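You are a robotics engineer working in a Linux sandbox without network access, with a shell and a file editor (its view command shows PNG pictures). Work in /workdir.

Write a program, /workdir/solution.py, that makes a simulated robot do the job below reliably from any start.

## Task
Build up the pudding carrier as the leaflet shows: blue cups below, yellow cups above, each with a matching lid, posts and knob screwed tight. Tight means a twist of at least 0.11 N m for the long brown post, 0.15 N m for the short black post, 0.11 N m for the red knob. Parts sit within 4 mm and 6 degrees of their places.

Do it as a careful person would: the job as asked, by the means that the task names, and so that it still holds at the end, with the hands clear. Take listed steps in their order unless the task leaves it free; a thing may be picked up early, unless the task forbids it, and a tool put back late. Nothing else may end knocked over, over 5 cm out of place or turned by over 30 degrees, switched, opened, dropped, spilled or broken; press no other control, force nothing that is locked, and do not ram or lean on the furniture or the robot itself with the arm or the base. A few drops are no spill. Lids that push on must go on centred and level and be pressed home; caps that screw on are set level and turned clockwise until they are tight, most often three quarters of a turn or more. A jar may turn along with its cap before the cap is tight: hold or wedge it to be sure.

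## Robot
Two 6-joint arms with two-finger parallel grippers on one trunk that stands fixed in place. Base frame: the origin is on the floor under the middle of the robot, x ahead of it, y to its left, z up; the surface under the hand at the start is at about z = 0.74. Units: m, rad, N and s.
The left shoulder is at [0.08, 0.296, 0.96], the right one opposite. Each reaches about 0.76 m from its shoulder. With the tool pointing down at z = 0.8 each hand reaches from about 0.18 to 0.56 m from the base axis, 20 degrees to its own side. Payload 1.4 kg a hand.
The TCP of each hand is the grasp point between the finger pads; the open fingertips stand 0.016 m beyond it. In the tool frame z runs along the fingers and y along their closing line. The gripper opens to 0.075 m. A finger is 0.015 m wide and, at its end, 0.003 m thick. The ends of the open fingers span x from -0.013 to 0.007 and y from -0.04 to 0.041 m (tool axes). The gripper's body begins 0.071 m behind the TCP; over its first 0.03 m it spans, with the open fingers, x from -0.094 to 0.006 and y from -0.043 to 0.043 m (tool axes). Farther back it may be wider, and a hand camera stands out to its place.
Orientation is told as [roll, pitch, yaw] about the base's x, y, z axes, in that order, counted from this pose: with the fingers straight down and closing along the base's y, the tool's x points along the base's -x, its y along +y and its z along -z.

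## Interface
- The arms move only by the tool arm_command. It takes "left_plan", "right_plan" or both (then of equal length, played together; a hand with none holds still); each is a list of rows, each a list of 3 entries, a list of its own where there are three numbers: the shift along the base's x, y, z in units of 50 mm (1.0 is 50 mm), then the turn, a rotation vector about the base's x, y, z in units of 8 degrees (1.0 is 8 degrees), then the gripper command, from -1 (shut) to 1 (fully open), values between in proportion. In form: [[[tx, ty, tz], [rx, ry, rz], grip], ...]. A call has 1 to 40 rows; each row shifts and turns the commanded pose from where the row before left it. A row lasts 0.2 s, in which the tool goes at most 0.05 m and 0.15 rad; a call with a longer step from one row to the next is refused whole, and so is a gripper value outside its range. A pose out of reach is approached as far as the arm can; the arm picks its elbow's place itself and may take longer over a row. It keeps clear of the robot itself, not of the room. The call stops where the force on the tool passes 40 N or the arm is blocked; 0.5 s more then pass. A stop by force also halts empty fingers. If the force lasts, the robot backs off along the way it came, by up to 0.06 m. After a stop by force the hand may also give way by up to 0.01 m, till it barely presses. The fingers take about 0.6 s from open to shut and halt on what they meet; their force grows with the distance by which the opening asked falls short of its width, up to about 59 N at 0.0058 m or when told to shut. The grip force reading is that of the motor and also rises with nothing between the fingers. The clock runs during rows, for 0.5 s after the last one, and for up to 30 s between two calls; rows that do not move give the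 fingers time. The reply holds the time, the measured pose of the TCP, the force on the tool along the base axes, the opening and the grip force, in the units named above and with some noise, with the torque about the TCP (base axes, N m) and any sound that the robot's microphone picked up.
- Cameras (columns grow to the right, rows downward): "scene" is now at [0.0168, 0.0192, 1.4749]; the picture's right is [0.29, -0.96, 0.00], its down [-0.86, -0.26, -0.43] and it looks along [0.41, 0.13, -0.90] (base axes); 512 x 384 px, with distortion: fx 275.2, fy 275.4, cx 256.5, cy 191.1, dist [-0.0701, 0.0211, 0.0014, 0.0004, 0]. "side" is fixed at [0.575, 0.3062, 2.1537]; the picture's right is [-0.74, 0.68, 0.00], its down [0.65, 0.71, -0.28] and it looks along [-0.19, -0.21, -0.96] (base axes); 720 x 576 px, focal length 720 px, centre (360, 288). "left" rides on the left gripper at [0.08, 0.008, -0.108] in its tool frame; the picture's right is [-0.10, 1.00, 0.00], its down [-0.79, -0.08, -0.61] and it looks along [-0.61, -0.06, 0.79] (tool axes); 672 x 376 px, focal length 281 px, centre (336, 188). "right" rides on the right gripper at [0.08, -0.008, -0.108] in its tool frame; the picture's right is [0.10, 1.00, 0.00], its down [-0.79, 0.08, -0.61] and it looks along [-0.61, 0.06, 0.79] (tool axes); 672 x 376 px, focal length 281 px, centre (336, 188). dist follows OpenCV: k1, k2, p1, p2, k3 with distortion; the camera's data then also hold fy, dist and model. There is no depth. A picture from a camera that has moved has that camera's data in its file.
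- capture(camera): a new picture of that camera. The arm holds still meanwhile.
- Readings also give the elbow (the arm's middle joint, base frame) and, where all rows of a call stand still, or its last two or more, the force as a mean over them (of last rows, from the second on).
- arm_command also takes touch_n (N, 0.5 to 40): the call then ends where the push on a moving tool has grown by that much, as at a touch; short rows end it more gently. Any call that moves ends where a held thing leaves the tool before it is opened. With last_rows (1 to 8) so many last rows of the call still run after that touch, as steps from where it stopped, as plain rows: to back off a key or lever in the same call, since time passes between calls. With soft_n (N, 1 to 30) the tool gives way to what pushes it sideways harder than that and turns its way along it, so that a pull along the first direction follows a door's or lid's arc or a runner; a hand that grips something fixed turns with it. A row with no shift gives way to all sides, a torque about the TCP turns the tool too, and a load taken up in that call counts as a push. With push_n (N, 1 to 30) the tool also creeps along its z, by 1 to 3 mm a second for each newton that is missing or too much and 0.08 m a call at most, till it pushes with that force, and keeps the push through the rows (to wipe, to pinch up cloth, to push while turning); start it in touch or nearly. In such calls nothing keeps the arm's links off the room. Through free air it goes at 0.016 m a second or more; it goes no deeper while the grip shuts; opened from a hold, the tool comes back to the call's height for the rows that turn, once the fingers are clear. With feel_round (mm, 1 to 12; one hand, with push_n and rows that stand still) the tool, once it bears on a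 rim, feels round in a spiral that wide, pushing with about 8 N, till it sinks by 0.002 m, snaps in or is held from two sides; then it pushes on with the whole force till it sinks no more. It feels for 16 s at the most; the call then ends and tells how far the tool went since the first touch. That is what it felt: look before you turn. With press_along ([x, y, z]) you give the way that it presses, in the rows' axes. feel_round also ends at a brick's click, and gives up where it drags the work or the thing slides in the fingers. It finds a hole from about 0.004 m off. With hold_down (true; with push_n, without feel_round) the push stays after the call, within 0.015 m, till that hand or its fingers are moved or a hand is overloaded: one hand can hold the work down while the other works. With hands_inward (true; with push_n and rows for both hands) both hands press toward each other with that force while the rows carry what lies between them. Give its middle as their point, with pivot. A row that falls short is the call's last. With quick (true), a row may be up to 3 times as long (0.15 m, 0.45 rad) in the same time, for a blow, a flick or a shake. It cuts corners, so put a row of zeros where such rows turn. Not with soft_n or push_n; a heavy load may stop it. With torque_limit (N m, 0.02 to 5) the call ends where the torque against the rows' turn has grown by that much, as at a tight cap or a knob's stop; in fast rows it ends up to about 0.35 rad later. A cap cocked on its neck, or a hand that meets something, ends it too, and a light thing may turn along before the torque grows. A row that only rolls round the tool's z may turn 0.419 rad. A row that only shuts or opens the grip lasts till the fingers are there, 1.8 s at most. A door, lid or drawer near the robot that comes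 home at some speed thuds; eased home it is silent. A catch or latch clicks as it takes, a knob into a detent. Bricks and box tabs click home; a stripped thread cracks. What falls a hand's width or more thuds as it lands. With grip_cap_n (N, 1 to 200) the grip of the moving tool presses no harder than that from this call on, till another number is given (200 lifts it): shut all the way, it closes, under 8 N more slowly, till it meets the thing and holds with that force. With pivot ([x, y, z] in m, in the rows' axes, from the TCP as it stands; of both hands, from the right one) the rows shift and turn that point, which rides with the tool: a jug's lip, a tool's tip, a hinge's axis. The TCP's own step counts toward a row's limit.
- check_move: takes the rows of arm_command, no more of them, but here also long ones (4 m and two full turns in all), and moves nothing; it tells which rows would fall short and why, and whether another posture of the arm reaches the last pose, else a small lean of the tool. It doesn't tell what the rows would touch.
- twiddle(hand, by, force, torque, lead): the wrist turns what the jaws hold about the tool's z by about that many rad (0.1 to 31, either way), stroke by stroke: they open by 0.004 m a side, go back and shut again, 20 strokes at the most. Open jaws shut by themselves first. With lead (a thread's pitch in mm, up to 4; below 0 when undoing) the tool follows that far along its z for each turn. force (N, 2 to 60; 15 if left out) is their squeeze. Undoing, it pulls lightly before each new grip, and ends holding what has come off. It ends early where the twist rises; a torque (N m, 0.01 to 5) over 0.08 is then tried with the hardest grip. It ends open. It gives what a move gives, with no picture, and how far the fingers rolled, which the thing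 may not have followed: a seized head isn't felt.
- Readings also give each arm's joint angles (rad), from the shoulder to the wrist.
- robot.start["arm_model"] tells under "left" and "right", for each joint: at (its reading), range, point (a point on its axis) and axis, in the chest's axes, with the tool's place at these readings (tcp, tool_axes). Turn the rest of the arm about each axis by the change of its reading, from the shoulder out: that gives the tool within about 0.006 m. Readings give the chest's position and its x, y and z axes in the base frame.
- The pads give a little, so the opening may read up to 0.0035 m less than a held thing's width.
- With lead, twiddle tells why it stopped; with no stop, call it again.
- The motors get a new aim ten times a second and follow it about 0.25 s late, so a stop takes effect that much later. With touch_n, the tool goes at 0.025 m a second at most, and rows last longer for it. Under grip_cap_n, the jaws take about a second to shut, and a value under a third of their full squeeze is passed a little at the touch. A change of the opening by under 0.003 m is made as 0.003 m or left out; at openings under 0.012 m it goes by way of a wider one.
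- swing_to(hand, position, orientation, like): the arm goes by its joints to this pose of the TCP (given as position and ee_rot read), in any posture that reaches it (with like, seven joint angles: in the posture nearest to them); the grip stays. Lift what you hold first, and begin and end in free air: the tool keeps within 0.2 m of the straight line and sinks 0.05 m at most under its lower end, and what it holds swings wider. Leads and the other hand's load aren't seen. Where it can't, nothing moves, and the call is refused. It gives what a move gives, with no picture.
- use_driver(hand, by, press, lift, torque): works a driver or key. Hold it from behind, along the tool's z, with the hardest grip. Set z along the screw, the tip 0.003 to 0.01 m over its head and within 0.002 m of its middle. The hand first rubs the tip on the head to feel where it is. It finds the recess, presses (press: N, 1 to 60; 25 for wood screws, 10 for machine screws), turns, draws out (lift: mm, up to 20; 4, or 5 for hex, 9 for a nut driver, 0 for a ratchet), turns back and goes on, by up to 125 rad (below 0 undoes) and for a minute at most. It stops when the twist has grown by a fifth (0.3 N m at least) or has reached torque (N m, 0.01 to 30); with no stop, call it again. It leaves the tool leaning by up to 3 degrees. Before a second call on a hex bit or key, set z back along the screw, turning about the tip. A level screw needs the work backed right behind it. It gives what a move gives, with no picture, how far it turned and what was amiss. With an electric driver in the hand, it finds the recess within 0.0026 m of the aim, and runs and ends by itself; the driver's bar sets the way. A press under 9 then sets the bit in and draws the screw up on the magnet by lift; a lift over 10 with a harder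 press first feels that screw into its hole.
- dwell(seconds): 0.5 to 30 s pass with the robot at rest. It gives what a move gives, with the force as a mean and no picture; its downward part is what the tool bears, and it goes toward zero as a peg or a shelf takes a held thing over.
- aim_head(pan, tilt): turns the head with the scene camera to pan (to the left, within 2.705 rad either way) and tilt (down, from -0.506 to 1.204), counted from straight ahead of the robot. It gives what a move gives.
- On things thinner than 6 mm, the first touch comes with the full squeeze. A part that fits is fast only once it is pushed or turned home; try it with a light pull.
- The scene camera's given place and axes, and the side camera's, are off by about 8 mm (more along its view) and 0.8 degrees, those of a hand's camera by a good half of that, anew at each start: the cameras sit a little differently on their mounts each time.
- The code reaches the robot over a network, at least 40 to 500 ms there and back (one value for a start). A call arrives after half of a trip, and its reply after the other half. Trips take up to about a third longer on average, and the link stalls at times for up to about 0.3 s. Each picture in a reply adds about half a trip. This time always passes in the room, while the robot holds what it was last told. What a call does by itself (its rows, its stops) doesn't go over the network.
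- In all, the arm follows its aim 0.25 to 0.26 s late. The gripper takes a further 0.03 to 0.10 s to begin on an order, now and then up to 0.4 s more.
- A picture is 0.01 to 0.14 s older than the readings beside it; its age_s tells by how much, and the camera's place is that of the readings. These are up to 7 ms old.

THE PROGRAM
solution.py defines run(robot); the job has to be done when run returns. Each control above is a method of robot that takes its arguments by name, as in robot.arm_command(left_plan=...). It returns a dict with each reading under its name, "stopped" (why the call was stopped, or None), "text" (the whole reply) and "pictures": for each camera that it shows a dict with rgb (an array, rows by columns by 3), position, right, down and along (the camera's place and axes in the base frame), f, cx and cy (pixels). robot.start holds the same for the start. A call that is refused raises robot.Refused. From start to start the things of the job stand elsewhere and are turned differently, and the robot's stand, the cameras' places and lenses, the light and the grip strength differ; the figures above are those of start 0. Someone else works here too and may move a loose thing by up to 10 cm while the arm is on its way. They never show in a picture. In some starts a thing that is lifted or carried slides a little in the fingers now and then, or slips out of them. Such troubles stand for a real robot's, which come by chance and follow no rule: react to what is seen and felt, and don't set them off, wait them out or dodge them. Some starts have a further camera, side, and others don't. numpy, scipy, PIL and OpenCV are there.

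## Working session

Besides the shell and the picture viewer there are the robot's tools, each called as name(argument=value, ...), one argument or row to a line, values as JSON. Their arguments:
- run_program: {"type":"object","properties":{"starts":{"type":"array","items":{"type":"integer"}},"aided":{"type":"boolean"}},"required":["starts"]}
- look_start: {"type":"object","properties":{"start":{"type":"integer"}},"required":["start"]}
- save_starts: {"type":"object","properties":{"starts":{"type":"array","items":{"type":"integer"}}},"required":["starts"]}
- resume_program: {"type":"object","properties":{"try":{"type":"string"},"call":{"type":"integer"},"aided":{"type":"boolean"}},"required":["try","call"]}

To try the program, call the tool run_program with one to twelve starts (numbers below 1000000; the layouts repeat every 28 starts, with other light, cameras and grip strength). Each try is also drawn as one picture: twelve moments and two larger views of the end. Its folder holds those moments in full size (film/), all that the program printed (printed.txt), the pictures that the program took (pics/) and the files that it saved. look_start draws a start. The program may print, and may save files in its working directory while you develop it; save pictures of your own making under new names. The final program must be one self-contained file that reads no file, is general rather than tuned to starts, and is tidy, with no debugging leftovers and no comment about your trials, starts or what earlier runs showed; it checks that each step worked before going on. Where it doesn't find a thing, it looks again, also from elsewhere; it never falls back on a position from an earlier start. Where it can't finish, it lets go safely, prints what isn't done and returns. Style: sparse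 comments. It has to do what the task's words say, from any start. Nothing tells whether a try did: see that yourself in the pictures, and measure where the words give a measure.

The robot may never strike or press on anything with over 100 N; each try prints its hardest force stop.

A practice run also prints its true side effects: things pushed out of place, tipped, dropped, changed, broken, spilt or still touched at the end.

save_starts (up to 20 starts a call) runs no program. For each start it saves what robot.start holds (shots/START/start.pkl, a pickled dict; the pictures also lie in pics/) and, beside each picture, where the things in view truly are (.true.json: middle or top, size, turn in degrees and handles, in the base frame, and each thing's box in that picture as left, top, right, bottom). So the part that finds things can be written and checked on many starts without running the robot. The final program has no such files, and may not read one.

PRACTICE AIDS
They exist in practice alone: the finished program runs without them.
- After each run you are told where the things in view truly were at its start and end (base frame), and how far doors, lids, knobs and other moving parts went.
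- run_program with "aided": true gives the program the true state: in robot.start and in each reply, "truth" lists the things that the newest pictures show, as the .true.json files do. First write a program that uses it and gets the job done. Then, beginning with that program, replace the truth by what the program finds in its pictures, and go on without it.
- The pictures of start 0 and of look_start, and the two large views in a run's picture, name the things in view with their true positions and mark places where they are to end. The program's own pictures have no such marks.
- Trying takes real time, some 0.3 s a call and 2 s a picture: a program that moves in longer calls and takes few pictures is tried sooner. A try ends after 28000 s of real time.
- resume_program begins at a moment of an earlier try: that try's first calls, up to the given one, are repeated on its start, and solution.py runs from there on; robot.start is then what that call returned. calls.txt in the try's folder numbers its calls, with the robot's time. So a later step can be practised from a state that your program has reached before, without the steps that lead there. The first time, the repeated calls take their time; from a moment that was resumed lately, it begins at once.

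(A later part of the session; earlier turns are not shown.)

```bash
cd /workdir; cat src/plan.py
```

```text
from move import *

TURNS = np.arange(24) * 15 * DEGREE
SLANTS = np.arange(-150, 161, 10) * DEGREE
# Where the middle of the held band lies on the pad (tool x, z), and what such a shallow grip costs.
PAD_SPOTS = np.array([(-2, 0, 1), (-1, 0, 6), (0.5, 0, 10), (3.5, 0, 11), (1.5, 0, 12.5)]) / 1000
PAD_COSTS = np.array([0, 0.15, 0.5, 0.8, 0.9])
PLAY, STAND_OFF, LIFT = 0.009, 0.055, 0.035
REGRASP_COST, AWKWARD_COST = 4.0, 2.5
PAPER_CELL, PAPER_CORNER = 0.005, np.array([0.0, -0.8])


def shortage(value, least, plenty):
    """A cost that is 0 from plenty on, 1 at least and endless below."""
    return np.where(value < least, np.inf, np.clip((plenty - value) / (plenty - least), 0, 1) ** 2)


def opening_for(width, play=PLAY):
    return np.minimum(width + 2 * play, MAX_OPENING)


def hand_centres(width):
    return HAND_BALLS[:, :3] + HAND_BALLS[:, 4:] * np.reshape(width, np.shape(width) + (1, 1)) / 2 * [0, 1, 0]


def finger_room(shape, holds, width, opening):
    """The least gap between a thing and the hand that comes up to it and nearly shuts on it."""
    stages = (holds, width + 0.006), (holds, opening), (backed(holds, 0.012), opening)
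    return np.min([(shape.distance(hand_centres(w) @ T[:, :3, :3].swapaxes(1, 2) + T[:, None, :3, 3]) - HAND_BALLS[:, 3]).min(1) for T, w in stages], 0)


class Grips:
    """Ways to hold a kind of thing: tool poses in its frame, by class and by turn about its axis."""

    def __init__(self, poses, widths, openings, costs):
        self.poses, self.widths, self.openings, self.costs = map(np.array, (poses, widths, openings, costs))

    @classmethod
    def usual(cls, kind):
        low, high, width = kind.bands[0]
        rows = []
        for slant in SLANTS:
            found = 0
            for spot, cost in zip(PAD_SPOTS, PAD_COSTS):
                T = tool_pose((0, 0, (low + high) / 2), TURNS, slant) @ pose(None, -spot)
                fits = finger_room(kind.shape, T, width, opening_for(width)) > 0.001
                if fits.any() and found < 3:
                    found += fits.all()
                    rows.append((T, width, opening_for(width), np.where(fits, cost + 0.5 * (slant < -0.05), np.inf)))
        return cls(*zip(*rows))


class Leg:
    """One carry: a hand takes a thing by the tool pose hold in the thing's frame and leaves it in the pose end."""

    def __init__(self, cost, hand=None, grips=None, index=None, end=None):
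        self.cost, self.hand, self.end = cost, hand, end
        if np.isfinite(cost):
            self.hold, self.width, self.opening = grips.poses[index], grips.widths[index[0]], grips.openings[index[0]]

    def __lt__(self, other):
        return self.cost < other.cost

    def __bool__(self):
        return bool(np.isfinite(self.cost))

    @classmethod
    def best(cls, kind, grips, taking, leaving, end=None, rest=0.0):
        """The cheapest leg, from each hand's costs of taking and of leaving; it may be left turned as its symmetry allows."""
        legs, turns = [], kind.folds or len(TURNS)
        for hand, cost in taking.items():
            cost = cost + np.tile(leaving[hand].reshape(len(cost), turns, -1).min(1), turns)
            legs.append(cls(cost.min() + rest, hand, grips, np.unravel_index(cost.argmin(), cost.shape), end))
        return min(legs)


class Planner:
    def __init__(self, world):
        self.world, self.paper, self.home, self.imagined = world, np.ones((2, 2)), None, None
        self.grips = {name: Grips.usual(kind) for name, kind in KINDS.items() if len(kind.bands)}
        self.skins = {name: kind.shape.skin(0.007 if kind.folds else 0.005) for name, kind in KINDS.items()}
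        self.parked = {hand: ik(hand, tool_pose((0.26, 0.36 * side, 1.01)))[0] for hand, side in SIDE.items()}

    @property
    def base(self):
        """Where the base stood at first."""
        if self.home is not None:
            return self.home
        return self.world.of("base")[0].pose[:3, 3] if self.world.of("base") else np.array([0.46, 0, BOARD])

    def board(self):
        return np.array([(-0.181, -0.381, -0.05), (0.141, 0.381, 0)]) + (*self.base[:2], BOARD)

    def map_paper(self, view):
        """Maps the leaflets that stand behind the board, from a picture taken from above."""
        x, y = np.mgrid[0:1.2:PAPER_CELL, PAPER_CORNER[1]:0.8:PAPER_CELL]
        X = apply(inv(view.camera.pose), np.stack([x, y, TABLE + 0 * x], -1))
        white = view.planes[WHITE] * (view.cover > 8)
        for thing in self.world.things:
            self.world.explain(view, thing, seen := np.ones(white.shape, bool))
            white = white * seen
        uv = view.lens.pixels(X)
        paper = (sample(white, uv) > 0.5) & view.lens.inside(uv) & (x > self.board()[1, 0] + 0.015)
        paper = cv2.morphologyEx(cv2.morphologyEx(paper.astype(np.uint8), cv2.MORPH_OPEN, np.ones((3, 3))), cv2.MORPH_CLOSE, np.ones((15, 15)))
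        self.paper = cv2.distanceTransform(1 - paper, cv2.DIST_L2, 5) * PAPER_CELL

    def balls(self, hand, q, width):
        arm = self.world.arms[hand]
        T, (links, radii) = arm.tools(q), link_balls(hand, q + arm.error)
        fingers = hand_centres(width) @ T[..., :3, :3].swapaxes(-1, -2) + T[..., None, :3, 3]
        return np.concatenate([fingers, apply(arm.placement, links)], -2), np.r_[HAND_BALLS[:, 3], radii], T

    @property
    def obstacles(self):
        return [t for t in self.imagined or self.world.things if not t.held]

    @contextlib.contextmanager
    def imagining(self, things):
        before, self.imagined = self.imagined, things or self.imagined
        try:
            yield
        finally:
            self.imagined = before

    def held_by(self, hand):
        return next((t for t in self.world.things if t.parent is self.world.arms[hand]), None)

    def room_distance(self, X, skip=()):
        """The distance from points to the furniture and to the things that aren't in a hand."""
        cell = np.clip((X[..., :2] - PAPER_CORNER) / PAPER_CELL, 0, np.array(self.paper.shape) - 1).astype(int)
        d = np.minimum.reduce([X[..., 2] - TABLE, box_distance(X, *self.board()), self.base[1] + 0.6 - X[..., 1],
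                               self.paper[cell[..., 0], cell[..., 1]] - 0.012 + np.maximum(X[..., 2] - 1.1, 0)])
        for thing in self.obstacles:
            if thing not in skip:
                near = ((X - thing.middle) ** 2).sum(-1) < (thing.shape.reach + 0.07) ** 2
                d[near] = np.minimum(d[near], thing.shape.distance(apply(inv(thing.pose), X[near])))
        return d

    def clearance(self, hand, q, width, skip=(), loaded=False, alone=False):
        """The least gap round an arm at readings q (n, 6); alone takes the other arm as parked."""
        X, radii, T = self.balls(hand, q, width)
        own = np.arange(len(radii)) < len(HAND_BALLS)
        held = self.held_by(hand) if loaded else None
        if held:
            skin = apply(held.T, self.skins[held.kind.name])
            X, radii, own = np.concatenate([X, apply(T, skin)], 1), np.r_[radii, np.zeros(len(skin))], np.r_[own, np.ones(len(skin), bool)]
        gap = np.minimum(self.room_distance(X, skip), box_distance(X, STAND[0], STAND[-1]) - 0.004) - radii
        column = np.array([0.06, 0.3 * SIDE[hand], 0.95])
        gap[:, own] = np.minimum(gap[:, own], np.linalg.norm(X[:, own] - column, axis=-1) - 0.1 - radii[own])
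        other = other_than(hand)
        arm = self.world.arms[other]
        Y, sizes, _ = self.balls(other, self.parked[other] if alone else arm.q, arm.width)
        Y, sizes = Y[sizes > 0.004], sizes[sizes > 0.004] + 0.012
        if self.held_by(other) and not alone:
            skin = apply(self.held_by(other).pose, self.skins[self.held_by(other).kind.name][::3])
            Y, sizes = np.r_[Y, skin], np.r_[sizes, np.full(len(skin), 0.005)]
        near = box_distance(X, Y.min(0), Y.max(0)) < 0.14
        if near.any():
            gap[near] = np.minimum(gap[near], (cdist(X[near], Y) - sizes).min(1) - np.broadcast_to(radii, near.shape)[near])
        return gap.min(1)

    def ease(self, hand, T):
        """Readings for tool poses and the cost of their nearness to the arm's limits."""
        q, room = self.world.arms[hand].joints(T)
        return q, 1.5 * shortage(room, 0.03, 0.25) + 2 * shortage(bend_of(q), 0.2, 0.7)

    def raised(self, hand, q, height):
        """Readings that have the hand that much higher, drawn in toward the shoulder as far as it has to be."""
        arm = self.world.arms[hand]
        return drawn_in(arm.joints(shifted(arm.tools(q), height * UP))[0], np.minimum(bend_of(q) + 2 * height, 0.5))

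    def lifting(self, hand, height):
        """The path that takes a hand straight up, as nearly as it can."""
        return within_limits([self.raised(hand, self.world.arms[hand].q, z) for z in np.linspace(0, height, 8)], 0.02)

    def grip_costs(self, hand, thing, T, grips):
        """The cost of each class and turn of grip on a thing at the pose T, for taking it or leaving it there."""
        tools = T @ grips.poses
        (q, ease), (near, _), (far, far_ease) = (self.ease(hand, backed(tools, d)) for d in (0, 0.02, STAND_OFF))
        above = self.raised(hand, q, LIFT)
        cost = ease + 0.3 * far_ease + 0.5 * shortage(room_of(above), 0.03, 0.25) + 0.6 * (1 + tools[..., 2, 2]) + grips.costs / 2
        shut, wide = (np.broadcast_to(w[:, None], cost.shape) for w in (grips.widths, grips.openings))
        for at, widths, least, plenty in ((q, wide, 0.0012, 0.006), (q, shut, 0.0012, 0.005), (near, wide, 0.003, 0.012),
                                          (far, wide, 0.006, 0.02), (above, shut, 0.003, 0.015)):
            ok = np.isfinite(cost)
            if ok.any():
                cost[ok] += shortage(self.clearance(hand, at[ok], widths[ok], [thing], alone=True), least, plenty)
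        return cost

    def awkward_grip(self, hand, thing, band):
        """Searches freely for a grip on a thing that none of the usual ones reaches; gives its cost and the grip."""
        arm, (low, high, width) = self.world.arms[hand], band
        lower, upper = np.array([(low, -np.pi, -np.pi, -0.15, -0.006, 0, 0.004, -1), (high, np.pi, np.pi, 0.15, 0.004, 0.0125, PLAY, 1)])
        random = np.random.default_rng(self.world.clock)
        X, best = random.uniform(lower, upper, (30000, 8)), (np.inf, None)
        for scale in (0.1, 0.06, 0.04, 0.025, 0.015, 0):
            height, turn, slant, skew, x, z, play, bias = X.T
            x, opening = np.maximum(x, 0.9 * z - 0.0115), opening_for(width, play)
            holds = tool_pose(np.outer(height, UP), turn, slant) @ pose(rot(2, skew)) @ pose(None, -np.c_[x, bias * (play - 0.004), z])
            q, room = arm.joints(thing.pose @ holds)
            far, far_room = arm.joints(backed(thing.pose @ holds, STAND_OFF))
            lack = np.maximum(0.05 - np.minimum(room, far_room), 0) + np.maximum(0.2 - bend_of(q), 0) / 10 + np.maximum(arm.tools(q)[:, 2, 2] + 0.35, 0)
            keep = np.argsort(lack)[:1000]
            X, holds, q, far, opening, lack = (a[keep] for a in (X, holds, q, far, opening, lack[:]))
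            gaps = [self.clearance(hand, at, w, [thing], alone=True) - least for at, w, least in (
                (q, opening, 0), (far, opening, 0.005), (self.raised(hand, q, LIFT), opening, 0.003))]
            gap = np.min([*gaps, finger_room(thing.shape, holds, width, opening) - 0.001], 0)
            cost = (100 * lack + 600 * np.maximum(0.002 - gap, 0) + 100 * np.maximum(0.005 - gaps[0], 0) + 3 * np.maximum(0.45 - bend_of(q), 0)
                    + 20 * X[:, 3] ** 2 + (X[:, 5] / 0.012) ** 2 + 120 * (PLAY - X[:, 6]) + 0.3 * X[:, 7] ** 2)
            order = np.argsort(cost)[:30]
            k = order[0]
            if lack[k] < 0.003 and gap[k] > -0.002 and cost[k] < best[0]:
                best = cost[k], Grips([pose(rot(2, TURNS)) @ holds[k]], [width], [opening[k]], [0 * TURNS])
            self.why = np.r_[X[k, :4] * (1000, 57.3, 57.3, 57.3), X[k, 4:7] * 1000, X[k, 7]], cost[k], lack[k], bend_of(q[k]), np.array([g[k] for g in gaps] + [gap[k]]) * 1000, 180 - tilt_of(thing.pose @ holds[k]) / DEGREE  #dev
            X = np.repeat(X[order], 25, 0)
            X = np.clip(X + scale * (upper - lower) * (2, 0.25, 0.25, 2, 2, 2, 2, 2) * random.normal(size=X.shape), lower - (0, 9, 9, 0, 0, 0, 0, 0), upper + (0, 9, 9, 0, 0, 0, 0, 0))
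        return best

    def spots(self, thing):
        """Free places on the board to put a thing down for a new grip."""
        low, high = self.board()
        X = np.mgrid[max(low[0] + 0.04, 0.27):high[0] - 0.04:0.01, low[1] + 0.05:high[1] - 0.05:0.01].reshape(2, -1).T
        others = [t for t in self.obstacles if t is not thing]
        free = np.min([cdist(X, apply(t.pose, self.skins[t.kind.name][::5])[:, :2]).min(1) for t in others], 0)
        value, out = np.minimum(free, 0.085) - 0.12 * np.maximum(X[:, 0] - 0.4, 0), []
        for y in (0.22, 0, -0.22):
            best = (value - 0.12 * np.abs(X[:, 1] - y)).argmax()
            if free[best] > thing.shape.radius + 0.012 and not any(np.linalg.norm(X[best] - p) < 0.05 for p in out):
                out.append(X[best])
        return out

    def resting_poses(self, thing):
        shape, out = thing.shape, []
        for spot, lean in itertools.product(self.spots(thing), thing.kind.leans):
            for yaw in np.arange(8 if lean else 1) * np.pi / 4:
                R = rot(2, yaw) @ rot(1, lean)
                T = pose(R, np.r_[spot - (R @ shape.middle)[:2], BOARD - shape.lowest(lean)])
                if self.room_distance(apply(T, self.skins[thing.kind.name]) + 0.008 * UP, [thing]).min() > 0.007:
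                    out.append(T)
        return out

    def tables(self, thing, T, grips=None, hands=SIDE):
        return {hand: self.grip_costs(hand, thing, T, grips or self.grips[thing.kind.name]) for hand in hands}

    def taking_cost(self, thing):
        return min(cost.min() for cost in self.tables(thing, thing.pose).values())

    def route(self, thing, goal, later=None):
        """The first leg of the cheapest way to bring a thing to its goal, by new grips if need be.
        With later, the things as they will stand when its turn comes, it is only put aside till then."""
        kind, grips, taking = thing.kind, self.grips[thing.kind.name], self.tables(thing, thing.pose)
        with self.imagining(later):
            arriving = self.tables(thing, goal)
            best = Leg(np.inf) if later else Leg.best(kind, grips, taking, arriving, goal)
            stops = self.resting_poses(thing) if best.cost > REGRASP_COST + 2 else []
            tables = [self.tables(thing, T) for T in stops]
        if not stops:
            return best
        tolls = np.array([REGRASP_COST + (tilt_of(T) > 0.1) for T in stops])
        hops = np.array([[Leg.best(kind, grips, a, b).cost for b in tables] for a in tables])
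        rest = tolls + [Leg.best(kind, grips, a, arriving).cost for a in tables]
        for _ in range(2):
            rest = np.minimum(rest, tolls + (hops + rest).min(1))
        best = min(best, *(Leg.best(kind, grips, taking, *way) for way in zip(tables, stops, rest)))
        if min(cost.min() for cost in taking.values()) > AWKWARD_COST + 1 or not best:
            for hand, band in itertools.product(SIDE, kind.bands):
                cost, odd = self.awkward_grip(hand, thing, band)
                if odd:
                    taking = {hand: np.where(TURNS == 0, cost + AWKWARD_COST, np.inf)[None]}
                    best = min(best, *(Leg.best(kind, odd, taking, self.tables(thing, T, odd, [hand]), T, more) for T, more in zip(stops, rest)))
        return best

    def leaving(self, hand, thing, goal, hover, bonus=None):
        """The best turn of a held thing's goal pose, for setting it down from hover above and drawing back."""
        arm = self.world.arms[hand]
        count = thing.kind.folds or 72
        goals = goal @ pose(rot(2, np.arange(count) * 2 * np.pi / count))
        tools = goals @ inv(thing.T)
        cost = np.zeros(count)
        wide = opening_for(arm.width)
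        for T, width, least, plenty in ((tools, wide, 0.0005, 0.008), (tools, arm.width, 0.0005, 0.008),
                                        (shifted(tools, hover * UP), arm.width, 0.003, 0.015), (backed(tools, 0.04), wide, 0.003, 0.015)):
            q, ease = self.ease(hand, T)
            cost += ease / 2 + shortage(self.clearance(hand, q, width, [thing], alone=True), least, plenty)
        cost += 0.3 * np.abs(q[:, 4:]).sum(1) - (0 if bonus is None else bonus(tools))
        return goals[cost.argmin()] if np.isfinite(cost.min()) else None

    def strokes(self, thing, height, width, hands=SIDE):
        """The best way to turn an upright thing: a hand, a tool pose and how far it may swing clockwise from there."""
        angles, best = np.arange(72) * -5 * DEGREE, (0,)
        middle = apply(thing.pose, (0, 0, height))
        for hand, slant in itertools.product(hands, np.arange(0, 56, 5) * DEGREE):
            T = swung(tool_pose(middle, 0, slant) @ pose(None, -PAD_SPOTS[1]), middle, angles)
            q, room = self.world.arms[hand].joints(T)
            ok = (room > 0.1) & (q[:, 2] - ELBOW_BEND > 0.4)
            if ok.any():
                ok[ok] = self.clearance(hand, q[ok], width + 0.014, [thing], alone=True) > 0.008
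            for first in np.flatnonzero(ok & ~np.roll(ok, 1)):
                span = min(np.roll(ok, -first).argmin() - 1, 30) * 5 * DEGREE
                start = first + (np.roll(ok, -first).argmin() - 1 - round(span / DEGREE / 5)) // 2
                best = max(best, (span - 1.5 * slant, hand, T[start % 72], span), key=lambda way: way[0])
        return best[1:]

    def shortfall(self, hand, path, width):
        """How far a path falls short of keeping 2 cm from everything, or of gaining on the gaps at its ends."""
        T = fk(hand, path)
        gone = np.r_[0, np.cumsum(np.linalg.norm(np.diff(T[:, :3, 3], axis=0), axis=1) + 0.1 * np.abs(np.diff(path, axis=0)).max(1))]
        gap = self.clearance(hand, path, width, loaded=True)
        wanted, needed = (np.minimum(most, np.minimum(gap[0] + gain * gone, gap[-1] + gain * (gone[-1] - gone)) - 0.002)
                          for most, gain in ((0.02, 0.15), (0.008, 0.03)))
        return max((wanted - gap).max(), 0) if (gap >= needed).all() else np.inf

    def joined(self, hand, a, b, level):
        """Readings from a to b, along the tool's straight line if level asks for it and the arm can."""
        arm = self.world.arms[hand]
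        A, B = arm.tools(a), arm.tools(b)
        count = int(np.linalg.norm((B - A)[:3, 3]) / 0.012 + np.abs(b - a).max() / 0.08) + 2
        if level:
            q, room = arm.joints(line(A, B, count))
            if room.min() > min(room[0], room[-1], 0.04) - 0.01 and np.abs(np.diff(q, axis=0)).max() < 0.2:
                return q
        return np.linspace(a, b, count)

    def transit(self, hand, goal, width):
        """Paths, to be played one after the other, that bring the arm to the readings goal; or None."""
        arm = self.world.arms[hand]
        start, heights = arm.q, (arm.tool[2, 3], arm.tools(goal)[2, 3])
        ways = [[]]
        for level in max(heights) + np.array([0.0, 0.03, 0.06, 0.1, 0.15, 0.2]):
            ways.append([self.raised(hand, q, level - z) for q, z in zip((start, goal), heights) if level - z > 0.005])
        back = arm.joints(backed(arm.tool, 0.05))
        spare = np.random.default_rng(self.world.clock).normal(0, 0.3, (30, 6)) + (start + goal + self.parked[hand]) / 3
        for first in ([], [back[0]] if back[1] > 0.02 else []):
            ways += [first + [self.raised(hand, (first or [start])[0], 0.06), via, self.raised(hand, goal, 0.08)]
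                     for via in np.clip([self.parked[hand], *spare], Q_LOW + 0.3, Q_HIGH - 0.1)]
        best, least = None, np.inf
        for count, vias in enumerate(ways):
            stops = [start, *(within_limits(via, 0.08) for via in vias), goal]
            paths = [self.joined(hand, a, b, True) for a, b in zip(stops, stops[1:])]
            short = self.shortfall(hand, np.concatenate(paths), width)
            if short < least - 0.001:
                best, least = paths, short
            if least <= 0.001 * max(count - 6, 0):
                break
        return best

    def viewpoints(self, hand, point, distances, dislike=None, skip=()):
        """Readings from which the hand's camera has a clear view of a point, best first; dislike rates the lines of sight."""
        arm = self.world.arms[hand]
        yaw, tilt, far = box(TURNS, np.arange(-20, 75, 10) * DEGREE, distances).T
        T = tool_pose((0, 0, 0), yaw, tilt)
        sight = T[:, :3, :3] @ (-np.sin(0.37), 0, np.cos(0.37))
        T = shifted(T, point - sight * far[:, None] - T[:, :3, :3] @ arm.camera.T[:3, 3])
        q, cost = self.ease(hand, T)
        cost = cost + 0.3 * np.abs(q - arm.q).sum(1) + 4 * far + (0 if dislike is None else dislike(sight))
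        order = [i for i in np.argsort(cost)[:250] if np.isfinite(cost[i])]
        if not order:
            return []
        q, cost, sight, far = q[order], cost[order], sight[order], far[order]
        cost += shortage(self.clearance(hand, q, MAX_OPENING, loaded=True), 0.015, 0.035)
        rays = point - sight[:, None] * (0.02 + np.linspace(0, 1, 14) * (far[:, None] - 0.02))[..., None]
        other = other_than(hand)
        Y, sizes, _ = self.balls(other, self.world.arms[other].q, self.world.arms[other].width)
        hidden = np.minimum((cdist(rays.reshape(-1, 3), Y) - sizes).min(1).reshape(rays.shape[:2]), self.room_distance(rays, skip))
        cost += 2 * shortage(np.minimum(hidden, box_distance(rays, STAND[0], STAND[-1])).min(1), 0.001, 0.012)
        return [q[i] for i in np.argsort(cost) if np.isfinite(cost[i])]
```

```bash
cd /workdir; cat src/look.py src/handle.py src/screw.py
```

```text
from plan import *
from devview import say  #dev


class Scout:
    """Gets the arms about and keeps the picture of the world up to date."""

    def __init__(self, robot):
        self.robot, self.world = robot, World()
        self.drives = {hand: Drive(robot, self.world, hand) for hand in SIDE}
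        self.planner, self.missed_at = Planner(self.world), None

    def loose(self, *names):
        return [t for t in self.world.things if t.kind.name in names and t.parent is None and t.sightings]

    def seen(self, thing):
        return thing.seen_at == self.world.clock

    def look(self, camera, only=None):
        view = self.world.observe(camera, self.robot.capture(camera=camera)["pictures"][camera], only)
        self.robot.drawn(self.world, view)  #dev
        return view

    def parked(self, hand):
        return np.abs(self.world.arms[hand].q - self.planner.parked[hand]).max() < 0.06

    def park(self, hand):
        if not self.parked(hand):
            self.travel(hand, self.planner.parked[hand], make_way=False)

    def travel(self, hand, q, width=None, make_way=True):
        """Takes an arm through free air to the readings q, with the other arm out of the way if need be."""
        drive = self.drives[hand]
        span = max(drive.arm.width, width or 0)
        paths = self.planner.transit(hand, q, span)
        if make_way and (paths is None or len(paths) > 3) and not self.parked(other_than(hand)):
            self.park(other_than(hand))
            paths = self.planner.transit(hand, q, span)
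        if paths is None:
            raise Setback(f"no free way for the {hand} arm")
        drive.follow(*paths)
        if width and abs(width - drive.opening) > 0.001:
            drive.open(width)

    def view_from(self, hand, point, distances, dislike=None, skip=(), only=None):
        """Looks at a point with a hand's camera; tells whether there was a place to do so from."""
        for q in self.planner.viewpoints(hand, point, distances, dislike, skip)[:3]:
            if self.planner.transit(hand, q, self.world.arms[hand].width) is not None:
                self.travel(hand, q, make_way=False)
                self.look(hand, only)
                return True
        return False

    def look_anew(self, hand, thing):
        """Looks at a thing from another side than the hand's camera has now."""
        last = unit(thing.middle - self.world.arms[hand].camera.pose[:3, 3])
        return self.view_from(hand, thing.middle, [0.18, 0.22, 0.27], lambda sight: 2 * (sight @ last) ** 8, [thing])

    def overview(self, pan=0.0, tilt=1.05):
        self.robot.aim_head(pan=pan, tilt=tilt)
        return self.look("scene")

    def survey(self):
        """Finds the base and the parts. The same pictures tell where the arms truly are."""
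        world, planner = self.world, self.planner
        for camera in ("scene", "left", "right"):
            world.observe(camera, self.robot.start["pictures"][camera])
        for hand in SIDE:
            self.park(hand)
        for pan in (0.0, 0.5, -0.5):
            view = self.overview(pan)
            if world.of("base"):
                break
        planner.map_paper(view)
        for hand, side in SIDE.items():
            for x, y, far, heading in ((0, 0, 0.26, 0), (0.08, 0.25, 0.27, -0.5), (-0.1, 0.3, 0.26, 0.5), (-0.12, 0.05, 0.25, -0.9), (0, 0, 0.2, -0.8)):
                wish = np.array([np.cos(heading), side * np.sin(heading), -1.3])
                self.view_from(hand, planner.base + (x, side * y, 0.02), [far, far + 0.03], lambda sight: 3 * (1 - sight @ unit(wish)), world.things)
            self.confirm(hand)
            self.park(hand)
        if not world.of("base"):
            raise Setback("the base is nowhere to be seen")
        planner.home = planner.base

    def nearer_hand(self, point):
        return "left" if point[1] > 0 else "right"

    def confirm(self, hand):
        """Takes a closer look at what has only been glimpsed on a hand's side."""
        tried = []
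        while True:
            unsure = [t for t in self.world.things if t.sightings < 2 and t.parent is None and self.nearer_hand(t.middle) == hand
                      and sum(np.linalg.norm(t.middle - p) < 0.03 for p in tried) < 2]
            if not unsure:
                return
            thing = min(unsure, key=lambda t: np.linalg.norm(t.middle - self.world.arms[hand].tool[:3, 3]))
            tried.append(thing.middle)
            self.look_anew(hand, thing)

    def search(self, name):
        """Looks for a loose thing of some kind, first round where one was missed and then all over the work area."""
        if self.missed_at is not None:
            centre, self.missed_at = np.r_[self.missed_at[:2], BOARD], None
            for far, step in ((0.24, (0, 0, 0)), (0.3, (-0.06, 0.06, 0)), (0.3, (0.06, -0.06, 0))):
                self.view_from(self.nearer_hand(centre), centre + step, [far, far + 0.04], None, self.world.things)
                if self.loose(name):
                    return
        for hand in SIDE:
            self.park(hand)
        self.overview()
        for hand, side in SIDE.items():
            self.confirm(hand)
            for x, y in itertools.product((-0.15, 0.02, 0.17), (0.08, 0.27, 0.46)):
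                if not self.loose(name):
                    self.view_from(hand, self.planner.base + (x, side * y, 0.01), [0.22, 0.26, 0.3], None, self.world.things)
                    self.confirm(hand)
            if self.loose(name):
                return
            self.park(hand)
        raise Setback(f"no {name} is to be seen")
from look import *


def gap_between(A, B):
    """How far apart two poses of a round thing are, and by what angle their axes differ."""
    return np.linalg.norm(A[:3, 3] - B[:3, 3]), np.arccos(np.clip(A[:3, 2] @ B[:3, 2], -1, 1))


class Handler(Scout):
    """Takes things up and sets them down."""

    def refind(self, thing, camera):
        """Looks at a thing again; it may turn out to lie elsewhere."""
        middle = thing.middle
        self.look(camera)
        if thing in self.world.things:
            return thing
        near = [t for t in self.loose(thing.kind.name) if np.linalg.norm(t.middle - middle) < 0.13]
        if not near:
            self.missed_at = middle
            raise Setback(f"the {thing.kind.name} has gone from its place")
        return min(near, key=lambda t: np.linalg.norm(t.middle - middle))

    def take(self, thing, plan):
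        """Takes a thing up by the leg that plan(thing) gives; returns the thing and the leg."""
        for _ in range(5):
            leg, planned = plan(thing), thing.pose
            say("take", thing.kind.name, leg.hand, thing.middle, "cost", leg.cost, "tilt", tilt_of(thing.pose) / DEGREE, "tool", leg and 180 - tilt_of(thing.pose @ leg.hold) / DEGREE, leg and leg.end[:3, 3])  #dev
            drive = self.drives[leg.hand]
            self.park(other_than(leg.hand))
            self.travel(leg.hand, drive.arm.joints(backed(thing.pose @ leg.hold, STAND_OFF))[0], leg.opening)
            for distance in (0.022, 0):
                seen = self.refind(thing, leg.hand)
                shift, lean = gap_between(seen.pose, planned)
                if seen is not thing or shift > 0.012 or lean > 0.25 or (not distance and shift > 0.005 and leg.cost > REGRASP_COST + 4):
                    thing = seen
                    if not distance:
                        self.withdraw(drive)
                    break
                drive.go(backed(thing.pose @ leg.hold, distance))
            else:
                self.grasp(drive, thing, leg)
                return thing, leg
        raise Setback(f"the {thing.kind.name} doesn't stay where it is")

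    def grasp(self, drive, thing, leg):
        world, arm = self.world, drive.arm
        left = drive.home_in(thing.pose @ leg.hold, within=(0.002, 0.002, 0.0015), tries=3)
        width = drive.close(thing.kind.force)
        say("  closed", width * 1000, "left", left * 1000)  #dev
        if not -0.005 < width - leg.width < 0.003:
            drive.open(leg.opening)
            world.loosen(thing, 0.005, 0.15)
            self.withdraw(drive)
            self.look(leg.hand)
            raise Setback(f"the grip missed the {thing.kind.name}")
        thing.taken_from, thing.held_width = thing.pose, width
        world.hand_over(thing, arm)
        self.centre_in_hand(thing, leg.hold)
        drive.follow(self.planner.lifting(leg.hand, LIFT), speed=GENTLE)
        self.check_hold(drive, thing)

    def centre_in_hand(self, thing, hold):
        """The shutting fingers shift a thing to their middle and square it to their pads."""
        band = np.array([0, 0, apply(hold, (0, 0, 0.006))[2]])
        point, axis = apply(thing.T, band), thing.T[:3, 2]
        R = exp_rot(np.cross(axis, unit(axis * (1, 0, 1)))) @ thing.T[:3, :3]
        thing.T = pose(R, point * (1, 0, 1) - R @ band)
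        lever = adjoint(pose(None, band))
        self.world.P[thing.slot, thing.slot] += lever @ spread_of(0.0012, [0.04, 0.04, 0.04 * bool(thing.kind.folds)]) @ lever.T

    def check_hold(self, drive, thing):
        """Measures how a thing sits in the hand, and that it still does."""
        self.look(drive.hand)
        if not self.seen(thing) and drive.arm.width < thing.held_width - 0.004:
            raise Setback(f"the {thing.kind.name} has slipped from the fingers")
        say("  in hand", self.seen(thing), getattr(thing.fit, "score", 0), between(np.eye(4), thing.T) * 1000, np.sqrt(np.diag(self.world.spread(thing, drive.arm))) * 1000)  #dev

    def withdraw(self, drive):
        """Draws an empty hand back or up, whichever leaves it more room."""
        paths = [path for path in (drive.straight(backed(drive.arm.tool, 0.045)), self.planner.lifting(drive.hand, 0.045)) if path is not None]
        rooms = [np.minimum(self.planner.clearance(drive.hand, path, drive.arm.width), 0.003).mean() for path in paths]
        drive.follow(paths[np.argmax(rooms)], speed=GENTLE, expect=["reach"])

    def let_go(self, drive, thing, parent=None):
        drive.open(opening_for(drive.arm.width))
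        self.world.hand_over(thing, parent)
        self.withdraw(drive)
        self.world.loosen(thing, 0.002, [0.05, 0.05, 0.03 * bool(thing.kind.folds)])

    def hover(self, drive, thing, site, height):
        """Brings a held thing over the pose site(); gives a function for the tool's pose with the thing some height over it."""
        goal = self.planner.leaving(drive.hand, thing, site(), height)
        if goal is None:
            raise Setback(f"the {thing.kind.name} can't be set down as it is held")
        turn = inv(site()) @ goal

        def tool(height):
            return shifted(site() @ turn, height * UP) @ inv(thing.T)

        self.travel(drive.hand, drive.arm.joints(tool(height))[0])
        self.check_hold(drive, thing)
        return tool

    def set_down(self, drive, thing, site, rim=0.0, parent=None):
        """Lowers a held thing to the pose site(), past a rim of some height, and lets go."""
        tool = self.hover(drive, thing, site, rim + 0.022)
        for last in (False, False, True):
            drive.go(tool(rim + 0.006))
            self.check_hold(drive, thing)
            if rim:
                left = drive.home_in(tool(rim + 0.004), thing.T[:3, 3], (0.0012, 0.0012, 0.003), 5)
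                say("  over", left * 1000)  #dev
            drive.go(tool(-0.002), SLOW, touching=True)
            if (thing.pose - site())[2, 3] > 0.002:
                drive.go(tool(-0.005), SLOW, touching=True)
            say("  down", (thing.pose - site())[:3, 3] * 1000)  #dev
            if (thing.pose - site())[2, 3] < (0.008 if last or not rim else 0.003):
                self.let_go(drive, thing, parent)
                return
        raise Setback(f"the {thing.kind.name} doesn't go down into its place")

    def put_aside(self, drive, thing):
        """Gets a held thing out of the hand, on to a free spot or back to where it was."""
        for T in [*self.planner.resting_poses(thing), thing.taken_from]:
            if self.planner.leaving(drive.hand, thing, T, 0.022) is not None:
                self.set_down(drive, thing, lambda: T)
                self.look(drive.hand)
                return
        raise Setback(f"there is nowhere to put the {thing.kind.name}")
from handle import *

TURNING, TIGHTENING, SNUG = (0.03, 0.11), (0.008, 0.025), 0.06


class Fitter(Handler):
    """Slides parts over studs and screws them tight."""

    @property
    def base(self):
        return self.world.of("base")[0]

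    def jostled(self, shift, turn, tip=0.005):
        """The base isn't fixed, and the tier tips on its stud: whatever touches the carrier may move them."""
        self.world.loosen(self.base, [shift, shift, 0], [0, 0, turn])
        for tier in self.world.of("tier"):
            if tier.placed:
                self.world.loosen(tier, [0.0002, 0.0002, 0.0005], [tip, tip, turn])

    def slide_on(self, drive, thing, site, tip, rest, parent):
        """Lowers a held thing over a stud whose tip is that high over the pose site(), to the height rest, and lets go."""
        tool = self.hover(drive, thing, site, tip + 0.018)
        for _ in range(6):
            drive.go(tool(tip + 0.006))
            self.check_hold(drive, thing)
            left = drive.home_in(tool(tip + 0.004), thing.T[:3, 3], (0.0009, 0.0009, 0.0025), 6)
            say("  over", left * 1000, np.sqrt(np.diag(self.world.spread(thing, parent))) * 1000, "turn", between(site(), thing.pose)[3:] / DEGREE)  #dev
            for height in sorted({max(tip - 0.012, rest - 0.004), rest - 0.004}, reverse=True):
                drive.go(tool(height), SLOW, touching=True)
                short = (thing.pose - site())[2, 3] - max(height, rest)
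                say("  slid", (thing.pose - site())[:3, 3] * 1000, "turn", between(site(), thing.pose)[3:] / DEGREE)  #dev
                if short > 0.004:
                    break
            else:
                self.jostled(0.001, 0.005)
                self.let_go(drive, thing, parent)
                return
            self.jostled(0.001, 0.005)
        raise Setback(f"the {thing.kind.name} doesn't go over its stud")

    def screw(self, thing, twist, force):
        """Turns a thing down its stud stroke by stroke, till it stands a twist."""
        strokes = Strokes(self, thing)
        for _ in range(45):
            if strokes.make(0, strokes.span, TURNING, force / 2, SNUG) and self.tighten(strokes, twist, force):
                self.withdraw(strokes.drive)
                return
        raise Setback(f"the {thing.kind.name} doesn't come tight")

    def tighten(self, strokes, twist, force):
        return all(strokes.make(strokes.span / 2 - 0.2, 0.4, TIGHTENING, force, twist) for _ in range(2))


class Strokes:
    """One hand's strokes round an upright part on the carrier; angles count clockwise."""

    def __init__(self, fitter, thing):
        (low, high, self.width), self.fitter, self.thing = thing.kind.bands[0], fitter, thing
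        way = fitter.planner.strokes(thing, (low + high) / 2, self.width)
        if not way:
            raise Setback(f"there is no room to turn the {thing.kind.name}")
        hand, first, self.span = way
        say("screw", thing.kind.name, hand, self.span / DEGREE, 180 - tilt_of(first) / DEGREE)  #dev
        self.first, self.drive, self.opening = shifted(first, -thing.pose[:3, 3]), fitter.drives[hand], self.width + 0.014
        self.turned = 0  #dev
        fitter.park(other_than(hand))
        fitter.travel(hand, self.drive.arm.joints(backed(self.tools(0), STAND_OFF))[0], self.opening)
        fitter.look(hand)
        self.drive.go(self.tools(0))

    def tools(self, angles):
        return shifted(swung(self.first, (0, 0, 0), -np.asarray(angles)), self.thing.pose[:3, 3])

    @property
    def angle(self):
        return self.span / 2 - log_rot(self.drive.arm.tool[:3, :3] @ self.tools(self.span / 2)[:3, :3].T)[2]

    def swing(self, end, speed, drift=0.0, **options):
        T = shifted(self.tools(np.linspace(self.angle, end, 30)), np.linspace(0, 1, 30)[:, None] * drift)
        return self.drive.follow(self.drive.arm.joints(T)[0], speed=speed, **options)

    def look(self):
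        self.fitter.look(self.drive.hand, [t for t in self.fitter.world.things if t.placed or t is self.fitter.base])

    def make(self, start, angle, speed, force, limit):
        """One stroke, which also eases the base back to where it stood; tells whether the torque passed the limit."""
        fitter, drive = self.fitter, self.drive
        if abs(self.angle - start) > 0.04:
            self.swing(start, BRISK)
        self.look()
        drive.home_in(self.tools(start), within=(0.0015, 0.0015, 0.002), tries=3)
        if abs(drive.close(force) - self.width) > 0.005:
            raise Setback(f"the grip missed the {self.thing.kind.name}")
        homeward = np.clip((fitter.planner.home - fitter.base.pose[:3, 3]) * (1, 1, 0), -0.002, 0.002) * (speed is TURNING)
        stopped = self.swing(start + angle, speed, homeward, torque_limit=limit, touching=True, expect=[""])
        reached, reply = self.angle - start, drive.reply  #dev
        drive.open(self.opening)
        fitter.jostled(0.0015, 0.03)
        fitter.world.loosen(self.thing, [0.0002, 0.0002, 0.0004], [0.003, 0.003, 0])
        self.look()
        self.turned += reached; fitter.robot.stroke(fitter, self, limit, reached, stopped, reply)  #dev
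        return bool(stopped) and "torque" in stopped
```

```bash
cd /workdir; cat src/job.py src/dev.py stub.py; ps aux | grep python | head
```

```text
from screw import *

SETBACKS = 8


class Place:
    """A place in the carrier, on the thing in the place under it. rim: the height of a rim round it; tip: that of a stud
    through it; twist and force: the torque and the grip that a screwed part is tightened with."""

    def __init__(self, name, under=None, offset=(0, 0, 0), rim=0.0, tip=0.0, twist=0.0, force=0.0):
        self.name, self.under, self.offset, self.rim, self.tip, self.twist, self.force = name, under, offset, rim, tip, twist, force
        self.thing, self.tight, self.tries = None, False, 0

    def site(self):
        return (self.under.thing.pose if self.under.thing else self.under.site()) @ pose(None, self.offset)

    @property
    def done(self):
        return self.thing is not None and (self.tight or not self.twist)

    def errors(self):
        """How far its thing is off sideways and in height, how it leans and, if that matters, how it is turned."""
        D, fold = inv(self.site()) @ self.thing.pose, 2 * np.pi / (self.thing.kind.folds or np.inf)
        turn = (np.arctan2(D[1, 0], D[0, 0]) + fold / 2) % fold - fold / 2 if fold else 0.0
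        return np.array([np.hypot(*D[:2, 3]), D[2, 3], tilt_of(D), turn])

    def holds(self, distance, angle):
        aside, above, lean, turn = np.abs(self.errors())
        return aside < distance and above < (0.0025 if self.done else 0.007) and max(lean, turn) < angle


def leaflet(base):
    """The places in the order of the leaflet, those of a kind together."""
    def level(colour, plate, height):
        cups = [Place(colour + " cup", plate, (*centre / 1000, height), rim=0.0065) for centre in RING_CENTRES]
        return cups + [Place(colour + " lid", cup, (0, 0, 0.036), rim=0.006) for cup in cups]

    tier = Place("tier", base, (0, 0, 0.085), tip=0.032)
    return [Place("long post", base, (0, 0, 0.013), tip=0.012, twist=0.15, force=32), *level("blue", base, 0.013),
            tier, *level("yellow", tier, 0.003),
            Place("short post", base, (0, 0, 0.105), tip=0.012, twist=0.19, force=40),
            Place("knob", base, (0, 0, 0.169), tip=0.012, twist=0.15, force=24)]


class Job(Fitter):
    def __init__(self, robot):
        super().__init__(robot)
        self.ground = Place("base")
        self.places, self.reachable = leaflet(self.ground), {}

    def next_place(self):
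        """Of the places of a kind, the far ones are filled first."""
        empty = [p for p in self.places if not p.done]
        return max((p for p in empty if p.name == empty[0].name), key=lambda p: p.site()[0, 3], default=None)

    def outlook(self, thing):
        """The last place that a thing may go to, and the things as they will stand by then."""
        empty = [p for p in self.places if not p.thing]
        last = max(i for i, p in enumerate(empty) if p.name == thing.kind.name)
        return empty[last].site(), self.world.things + [Thing(KINDS[p.name], p.site(), None) for p in empty[:last]]

    def look_ahead(self):
        """Puts aside whatever the growing carrier would put out of reach."""
        for thing in self.loose(*(p.name for p in self.places if not p.thing)):
            if thing in self.world.things and np.linalg.norm(thing.middle - self.reachable.get(thing, 0)) > 0.01:
                self.reachable[thing] = thing.middle
                with self.planner.imagining(self.outlook(thing)[1]):
                    cost = self.planner.taking_cost(thing)
                if cost > 3.5 and np.linalg.norm(thing.middle - self.base.middle) < 0.25 and self.planner.taking_cost(thing) + 0.5 <= cost:
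                    say("stage", thing.kind.name, thing.middle, cost)  #dev
                    del self.reachable[thing]
                    self.move_aside(thing)

    def move_aside(self, thing):
        thing, leg = self.take(thing, lambda t: self.route(t, *self.outlook(t)))
        self.set_down(self.drives[leg.hand], thing, lambda: leg.end)
        self.look(leg.hand)

    def route(self, thing, goal, later=None):
        leg = self.planner.route(thing, goal, later)
        if not leg:
            raise Setback(f"the {thing.kind.name} can't be gripped where it lies")
        return leg

    def bring(self, place):
        """Gets a part into a hand, held so that it can be left at its place."""
        for _ in range(5):
            if not self.loose(place.name):
                self.search(place.name)
            goal = place.site()
            thing, leg = self.take(min(self.loose(place.name), key=self.planner.taking_cost), lambda t: self.route(t, goal))
            if leg.end is goal:
                return self.drives[leg.hand], thing
            self.set_down(self.drives[leg.hand], thing, lambda: leg.end)
            self.look(leg.hand)
        raise Setback(f"the {place.name} can't be got into the right grip")

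    def fill(self, place):
        drive, thing = self.bring(place)
        if place.tip:
            self.slide_on(drive, thing, place.site, place.tip, 0.0037 * bool(place.twist), place.under.thing)
        else:
            self.set_down(drive, thing, place.site, place.rim, place.under.thing)
            self.jostled(0.0005, 0.005, 0.05)
        place.thing, place.tries = thing, place.tries + 1
        self.check(drive.hand, place)

    def check(self, hand, place):
        """Looks whether a part has come to sit in its place; if it hasn't, it counts as loose again."""
        thing, limits = place.thing, (0.003, 4 * DEGREE) if place.tries < 3 else (0.004, 6 * DEGREE)
        self.look(hand)
        seen = self.seen(thing)
        say("  set", place.name, seen, getattr(thing.fit, "score", 0), place.errors() * (1000, 1000, 57.3, 57.3), (thing.pose - place.site())[:3, 3] * 1000)  #dev
        if not (seen and place.holds(*limits)):
            self.look_anew(hand, thing)
            seen = seen or self.seen(thing)
            say("  again", self.seen(thing), getattr(thing.fit, "score", 0), place.errors() * (1000, 1000, 57.3, 57.3))  #dev
        if not (seen and place.holds(*limits)):
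            self.vacate(place, seen)
            raise Setback(f"the {place.name} doesn't sit in its place")
        self.seat(place)

    def seat(self, place):
        """What sits in its place is level, and a stud centres it."""
        sideways, height = 0.0004 if place.tip else 1, 0.0005 if place.done else 1
        self.world.pin(place.thing, place.under.thing, pose(None, place.offset), [sideways, sideways, height, 0.006, 0.006, 9])

    def vacate(self, place, seen):
        thing, place.thing, place.tight = place.thing, None, False
        self.world.hand_over(thing, None)
        if not seen:
            self.missed_at = thing.middle
            self.world.forget(thing)

    def recover(self):
        """Empties the hands and gets them clear."""
        for hand, drive in self.drives.items():
            thing = self.planner.held_by(hand)
            if thing:
                drive.send([], 3, touching=True, expect=[""])
                self.look(hand)
                if self.seen(thing) or drive.arm.width > thing.held_width - 0.004:
                    drive.follow(self.planner.lifting(hand, LIFT), speed=GENTLE)
                    self.put_aside(drive, thing)
                    continue
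                self.missed_at = thing.middle
                self.world.forget(thing)
            if drive.grip == -1:
                drive.open(opening_for(drive.arm.width))
            if self.planner.clearance(hand, drive.arm.q[None], drive.arm.width)[0] < 0.012:
                self.withdraw(drive)

    def step(self):
        """Does the next thing that there is to do; tells whether there was one."""
        if self.ground.thing is None:
            self.survey()
            self.ground.thing = self.base
            return True
        place = self.next_place()
        if place is None:
            return False
        if place.thing is None:
            self.look_ahead()
            self.fill(place)
        else:
            self.screw(place.thing, place.twist, place.force)
            place.tight = True
            self.seat(place)
        return True

    def build(self):
        troubled, setbacks = False, 0
        while setbacks < SETBACKS:
            try:
                if troubled:
                    self.recover()
                troubled = False
                if not self.step():
                    break
                self.robot.checkpoint(self)  #dev
            except (Setback, self.robot.Refused) as setback:
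                print("Setback:", setback)
                say("SETBACK", setback)  #dev
                troubled, setbacks = True, setbacks + 1
        for hand in SIDE:
            self.park(hand)
import os, json, traceback
from devview import *
import devview
class Dev(Logged):
    t=0
    def __init__(s,robot):
        super().__init__(robot); devview.CLOCK[0]=s; os.makedirs('o',exist_ok=True); s.truth=None
    def put(s,name,kw,rep):
        s.t=rep.get('time_s',s.t); s.truth=rep.get('truth') or getattr(s,'truth',None); super().put(name,kw,rep)
    def drawn(s,W,view):
        cv2.imwrite('o/%04d.jpg'%s.n,overlay(W,view),[cv2.IMWRITE_JPEG_QUALITY,88])
    def checkpoint(s,job,tag=''):
        job.robot=None
        for d in job.drives.values(): d.robot=None
        P=job.planner; keep=P.grips,P.skins; P.grips=P.skins=None; L=job.world.lenses; job.world.lenses={}
        pickle.dump(job,open('cp_%04d.pkl'%s.n,'wb')); P.grips,P.skins=keep; job.world.lenses=L
        s.attach(job); say('checkpoint',tag)
    def attach(s,job):
        job.robot=s
        for d in job.drives.values(): d.robot=s
    def restore(s,run,n):
        job=pickle.load(open('/workdir/runs/%s/cp_%04d.pkl'%(run,n),'rb')); s.n=n; s.attach(job)
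        P=type(job.planner)(job.world); job.planner.grips,job.planner.skins=P.grips,P.skins
        for t in job.world.things: t.kind=KINDS[t.kind.name]; t.shape=t.kind.shape
        return job
    def report(s,W):
        if s.truth:
            out,extra=compare(W,s.truth)
            say('truth:',' '.join('%s %s'%(n[:2]+n.split()[-1][:1],'MISSING' if d is None else '(%.0f %.0f %.0f %.0f)%d'%(*d,tl,b.sightings)) for n,d,tl,t,b in out),'extra',[(t.kind.name,t.middle.round(2).tolist(),t.sightings) for t in extra])
    def yaws(s):
        return [next((int(t['yaw']) for t in s.truth or [] if k in t['name']),None) for k in ('long','tier','short','knob')]
    def stroke(s,J,S,limit,reached,stopped,reply):
        h=S.drive.hand; b=J.base.pose; tier=[t for t in J.world.of('tier') if t.placed]
        say('  stroke %.2f %5.1f %4.0f %s Tz %.2f F %.0f'%(limit,reached/DEGREE,S.turned/DEGREE,'trip' if stopped and 'torque' in stopped else stopped,reply[h+'_torque'][2],reply[h+'_grip_force']),s.yaws(),'z %.1f'%(S.thing.T[2,3]*1000),'base',(b[:2,3]-J.planner.home[:2])*1000,'%.1f'%(np.arctan2(b[1,0],b[0,0])/DEGREE),*['tier %.1f'%((between(b,t.pose)[5]/DEGREE+60)%120-60) for t in tier])
import sys; sys.path.insert(0,'/workdir/src')
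from job import *
from dev import *
def run(robot):
    robot=Dev(robot); J=Job(robot)
    try: J.build()
    except Exception: say(traceback.format_exc()); print(traceback.format_exc())
agent     5762  0.0  0.0   3528  2360 ?        S    00:31   0:00 xargs -P2 -n1 python3 t_replay19.py
agent     5903  0.0  0.0   4320  2592 ?        S    00:33   0:00 grep python
```

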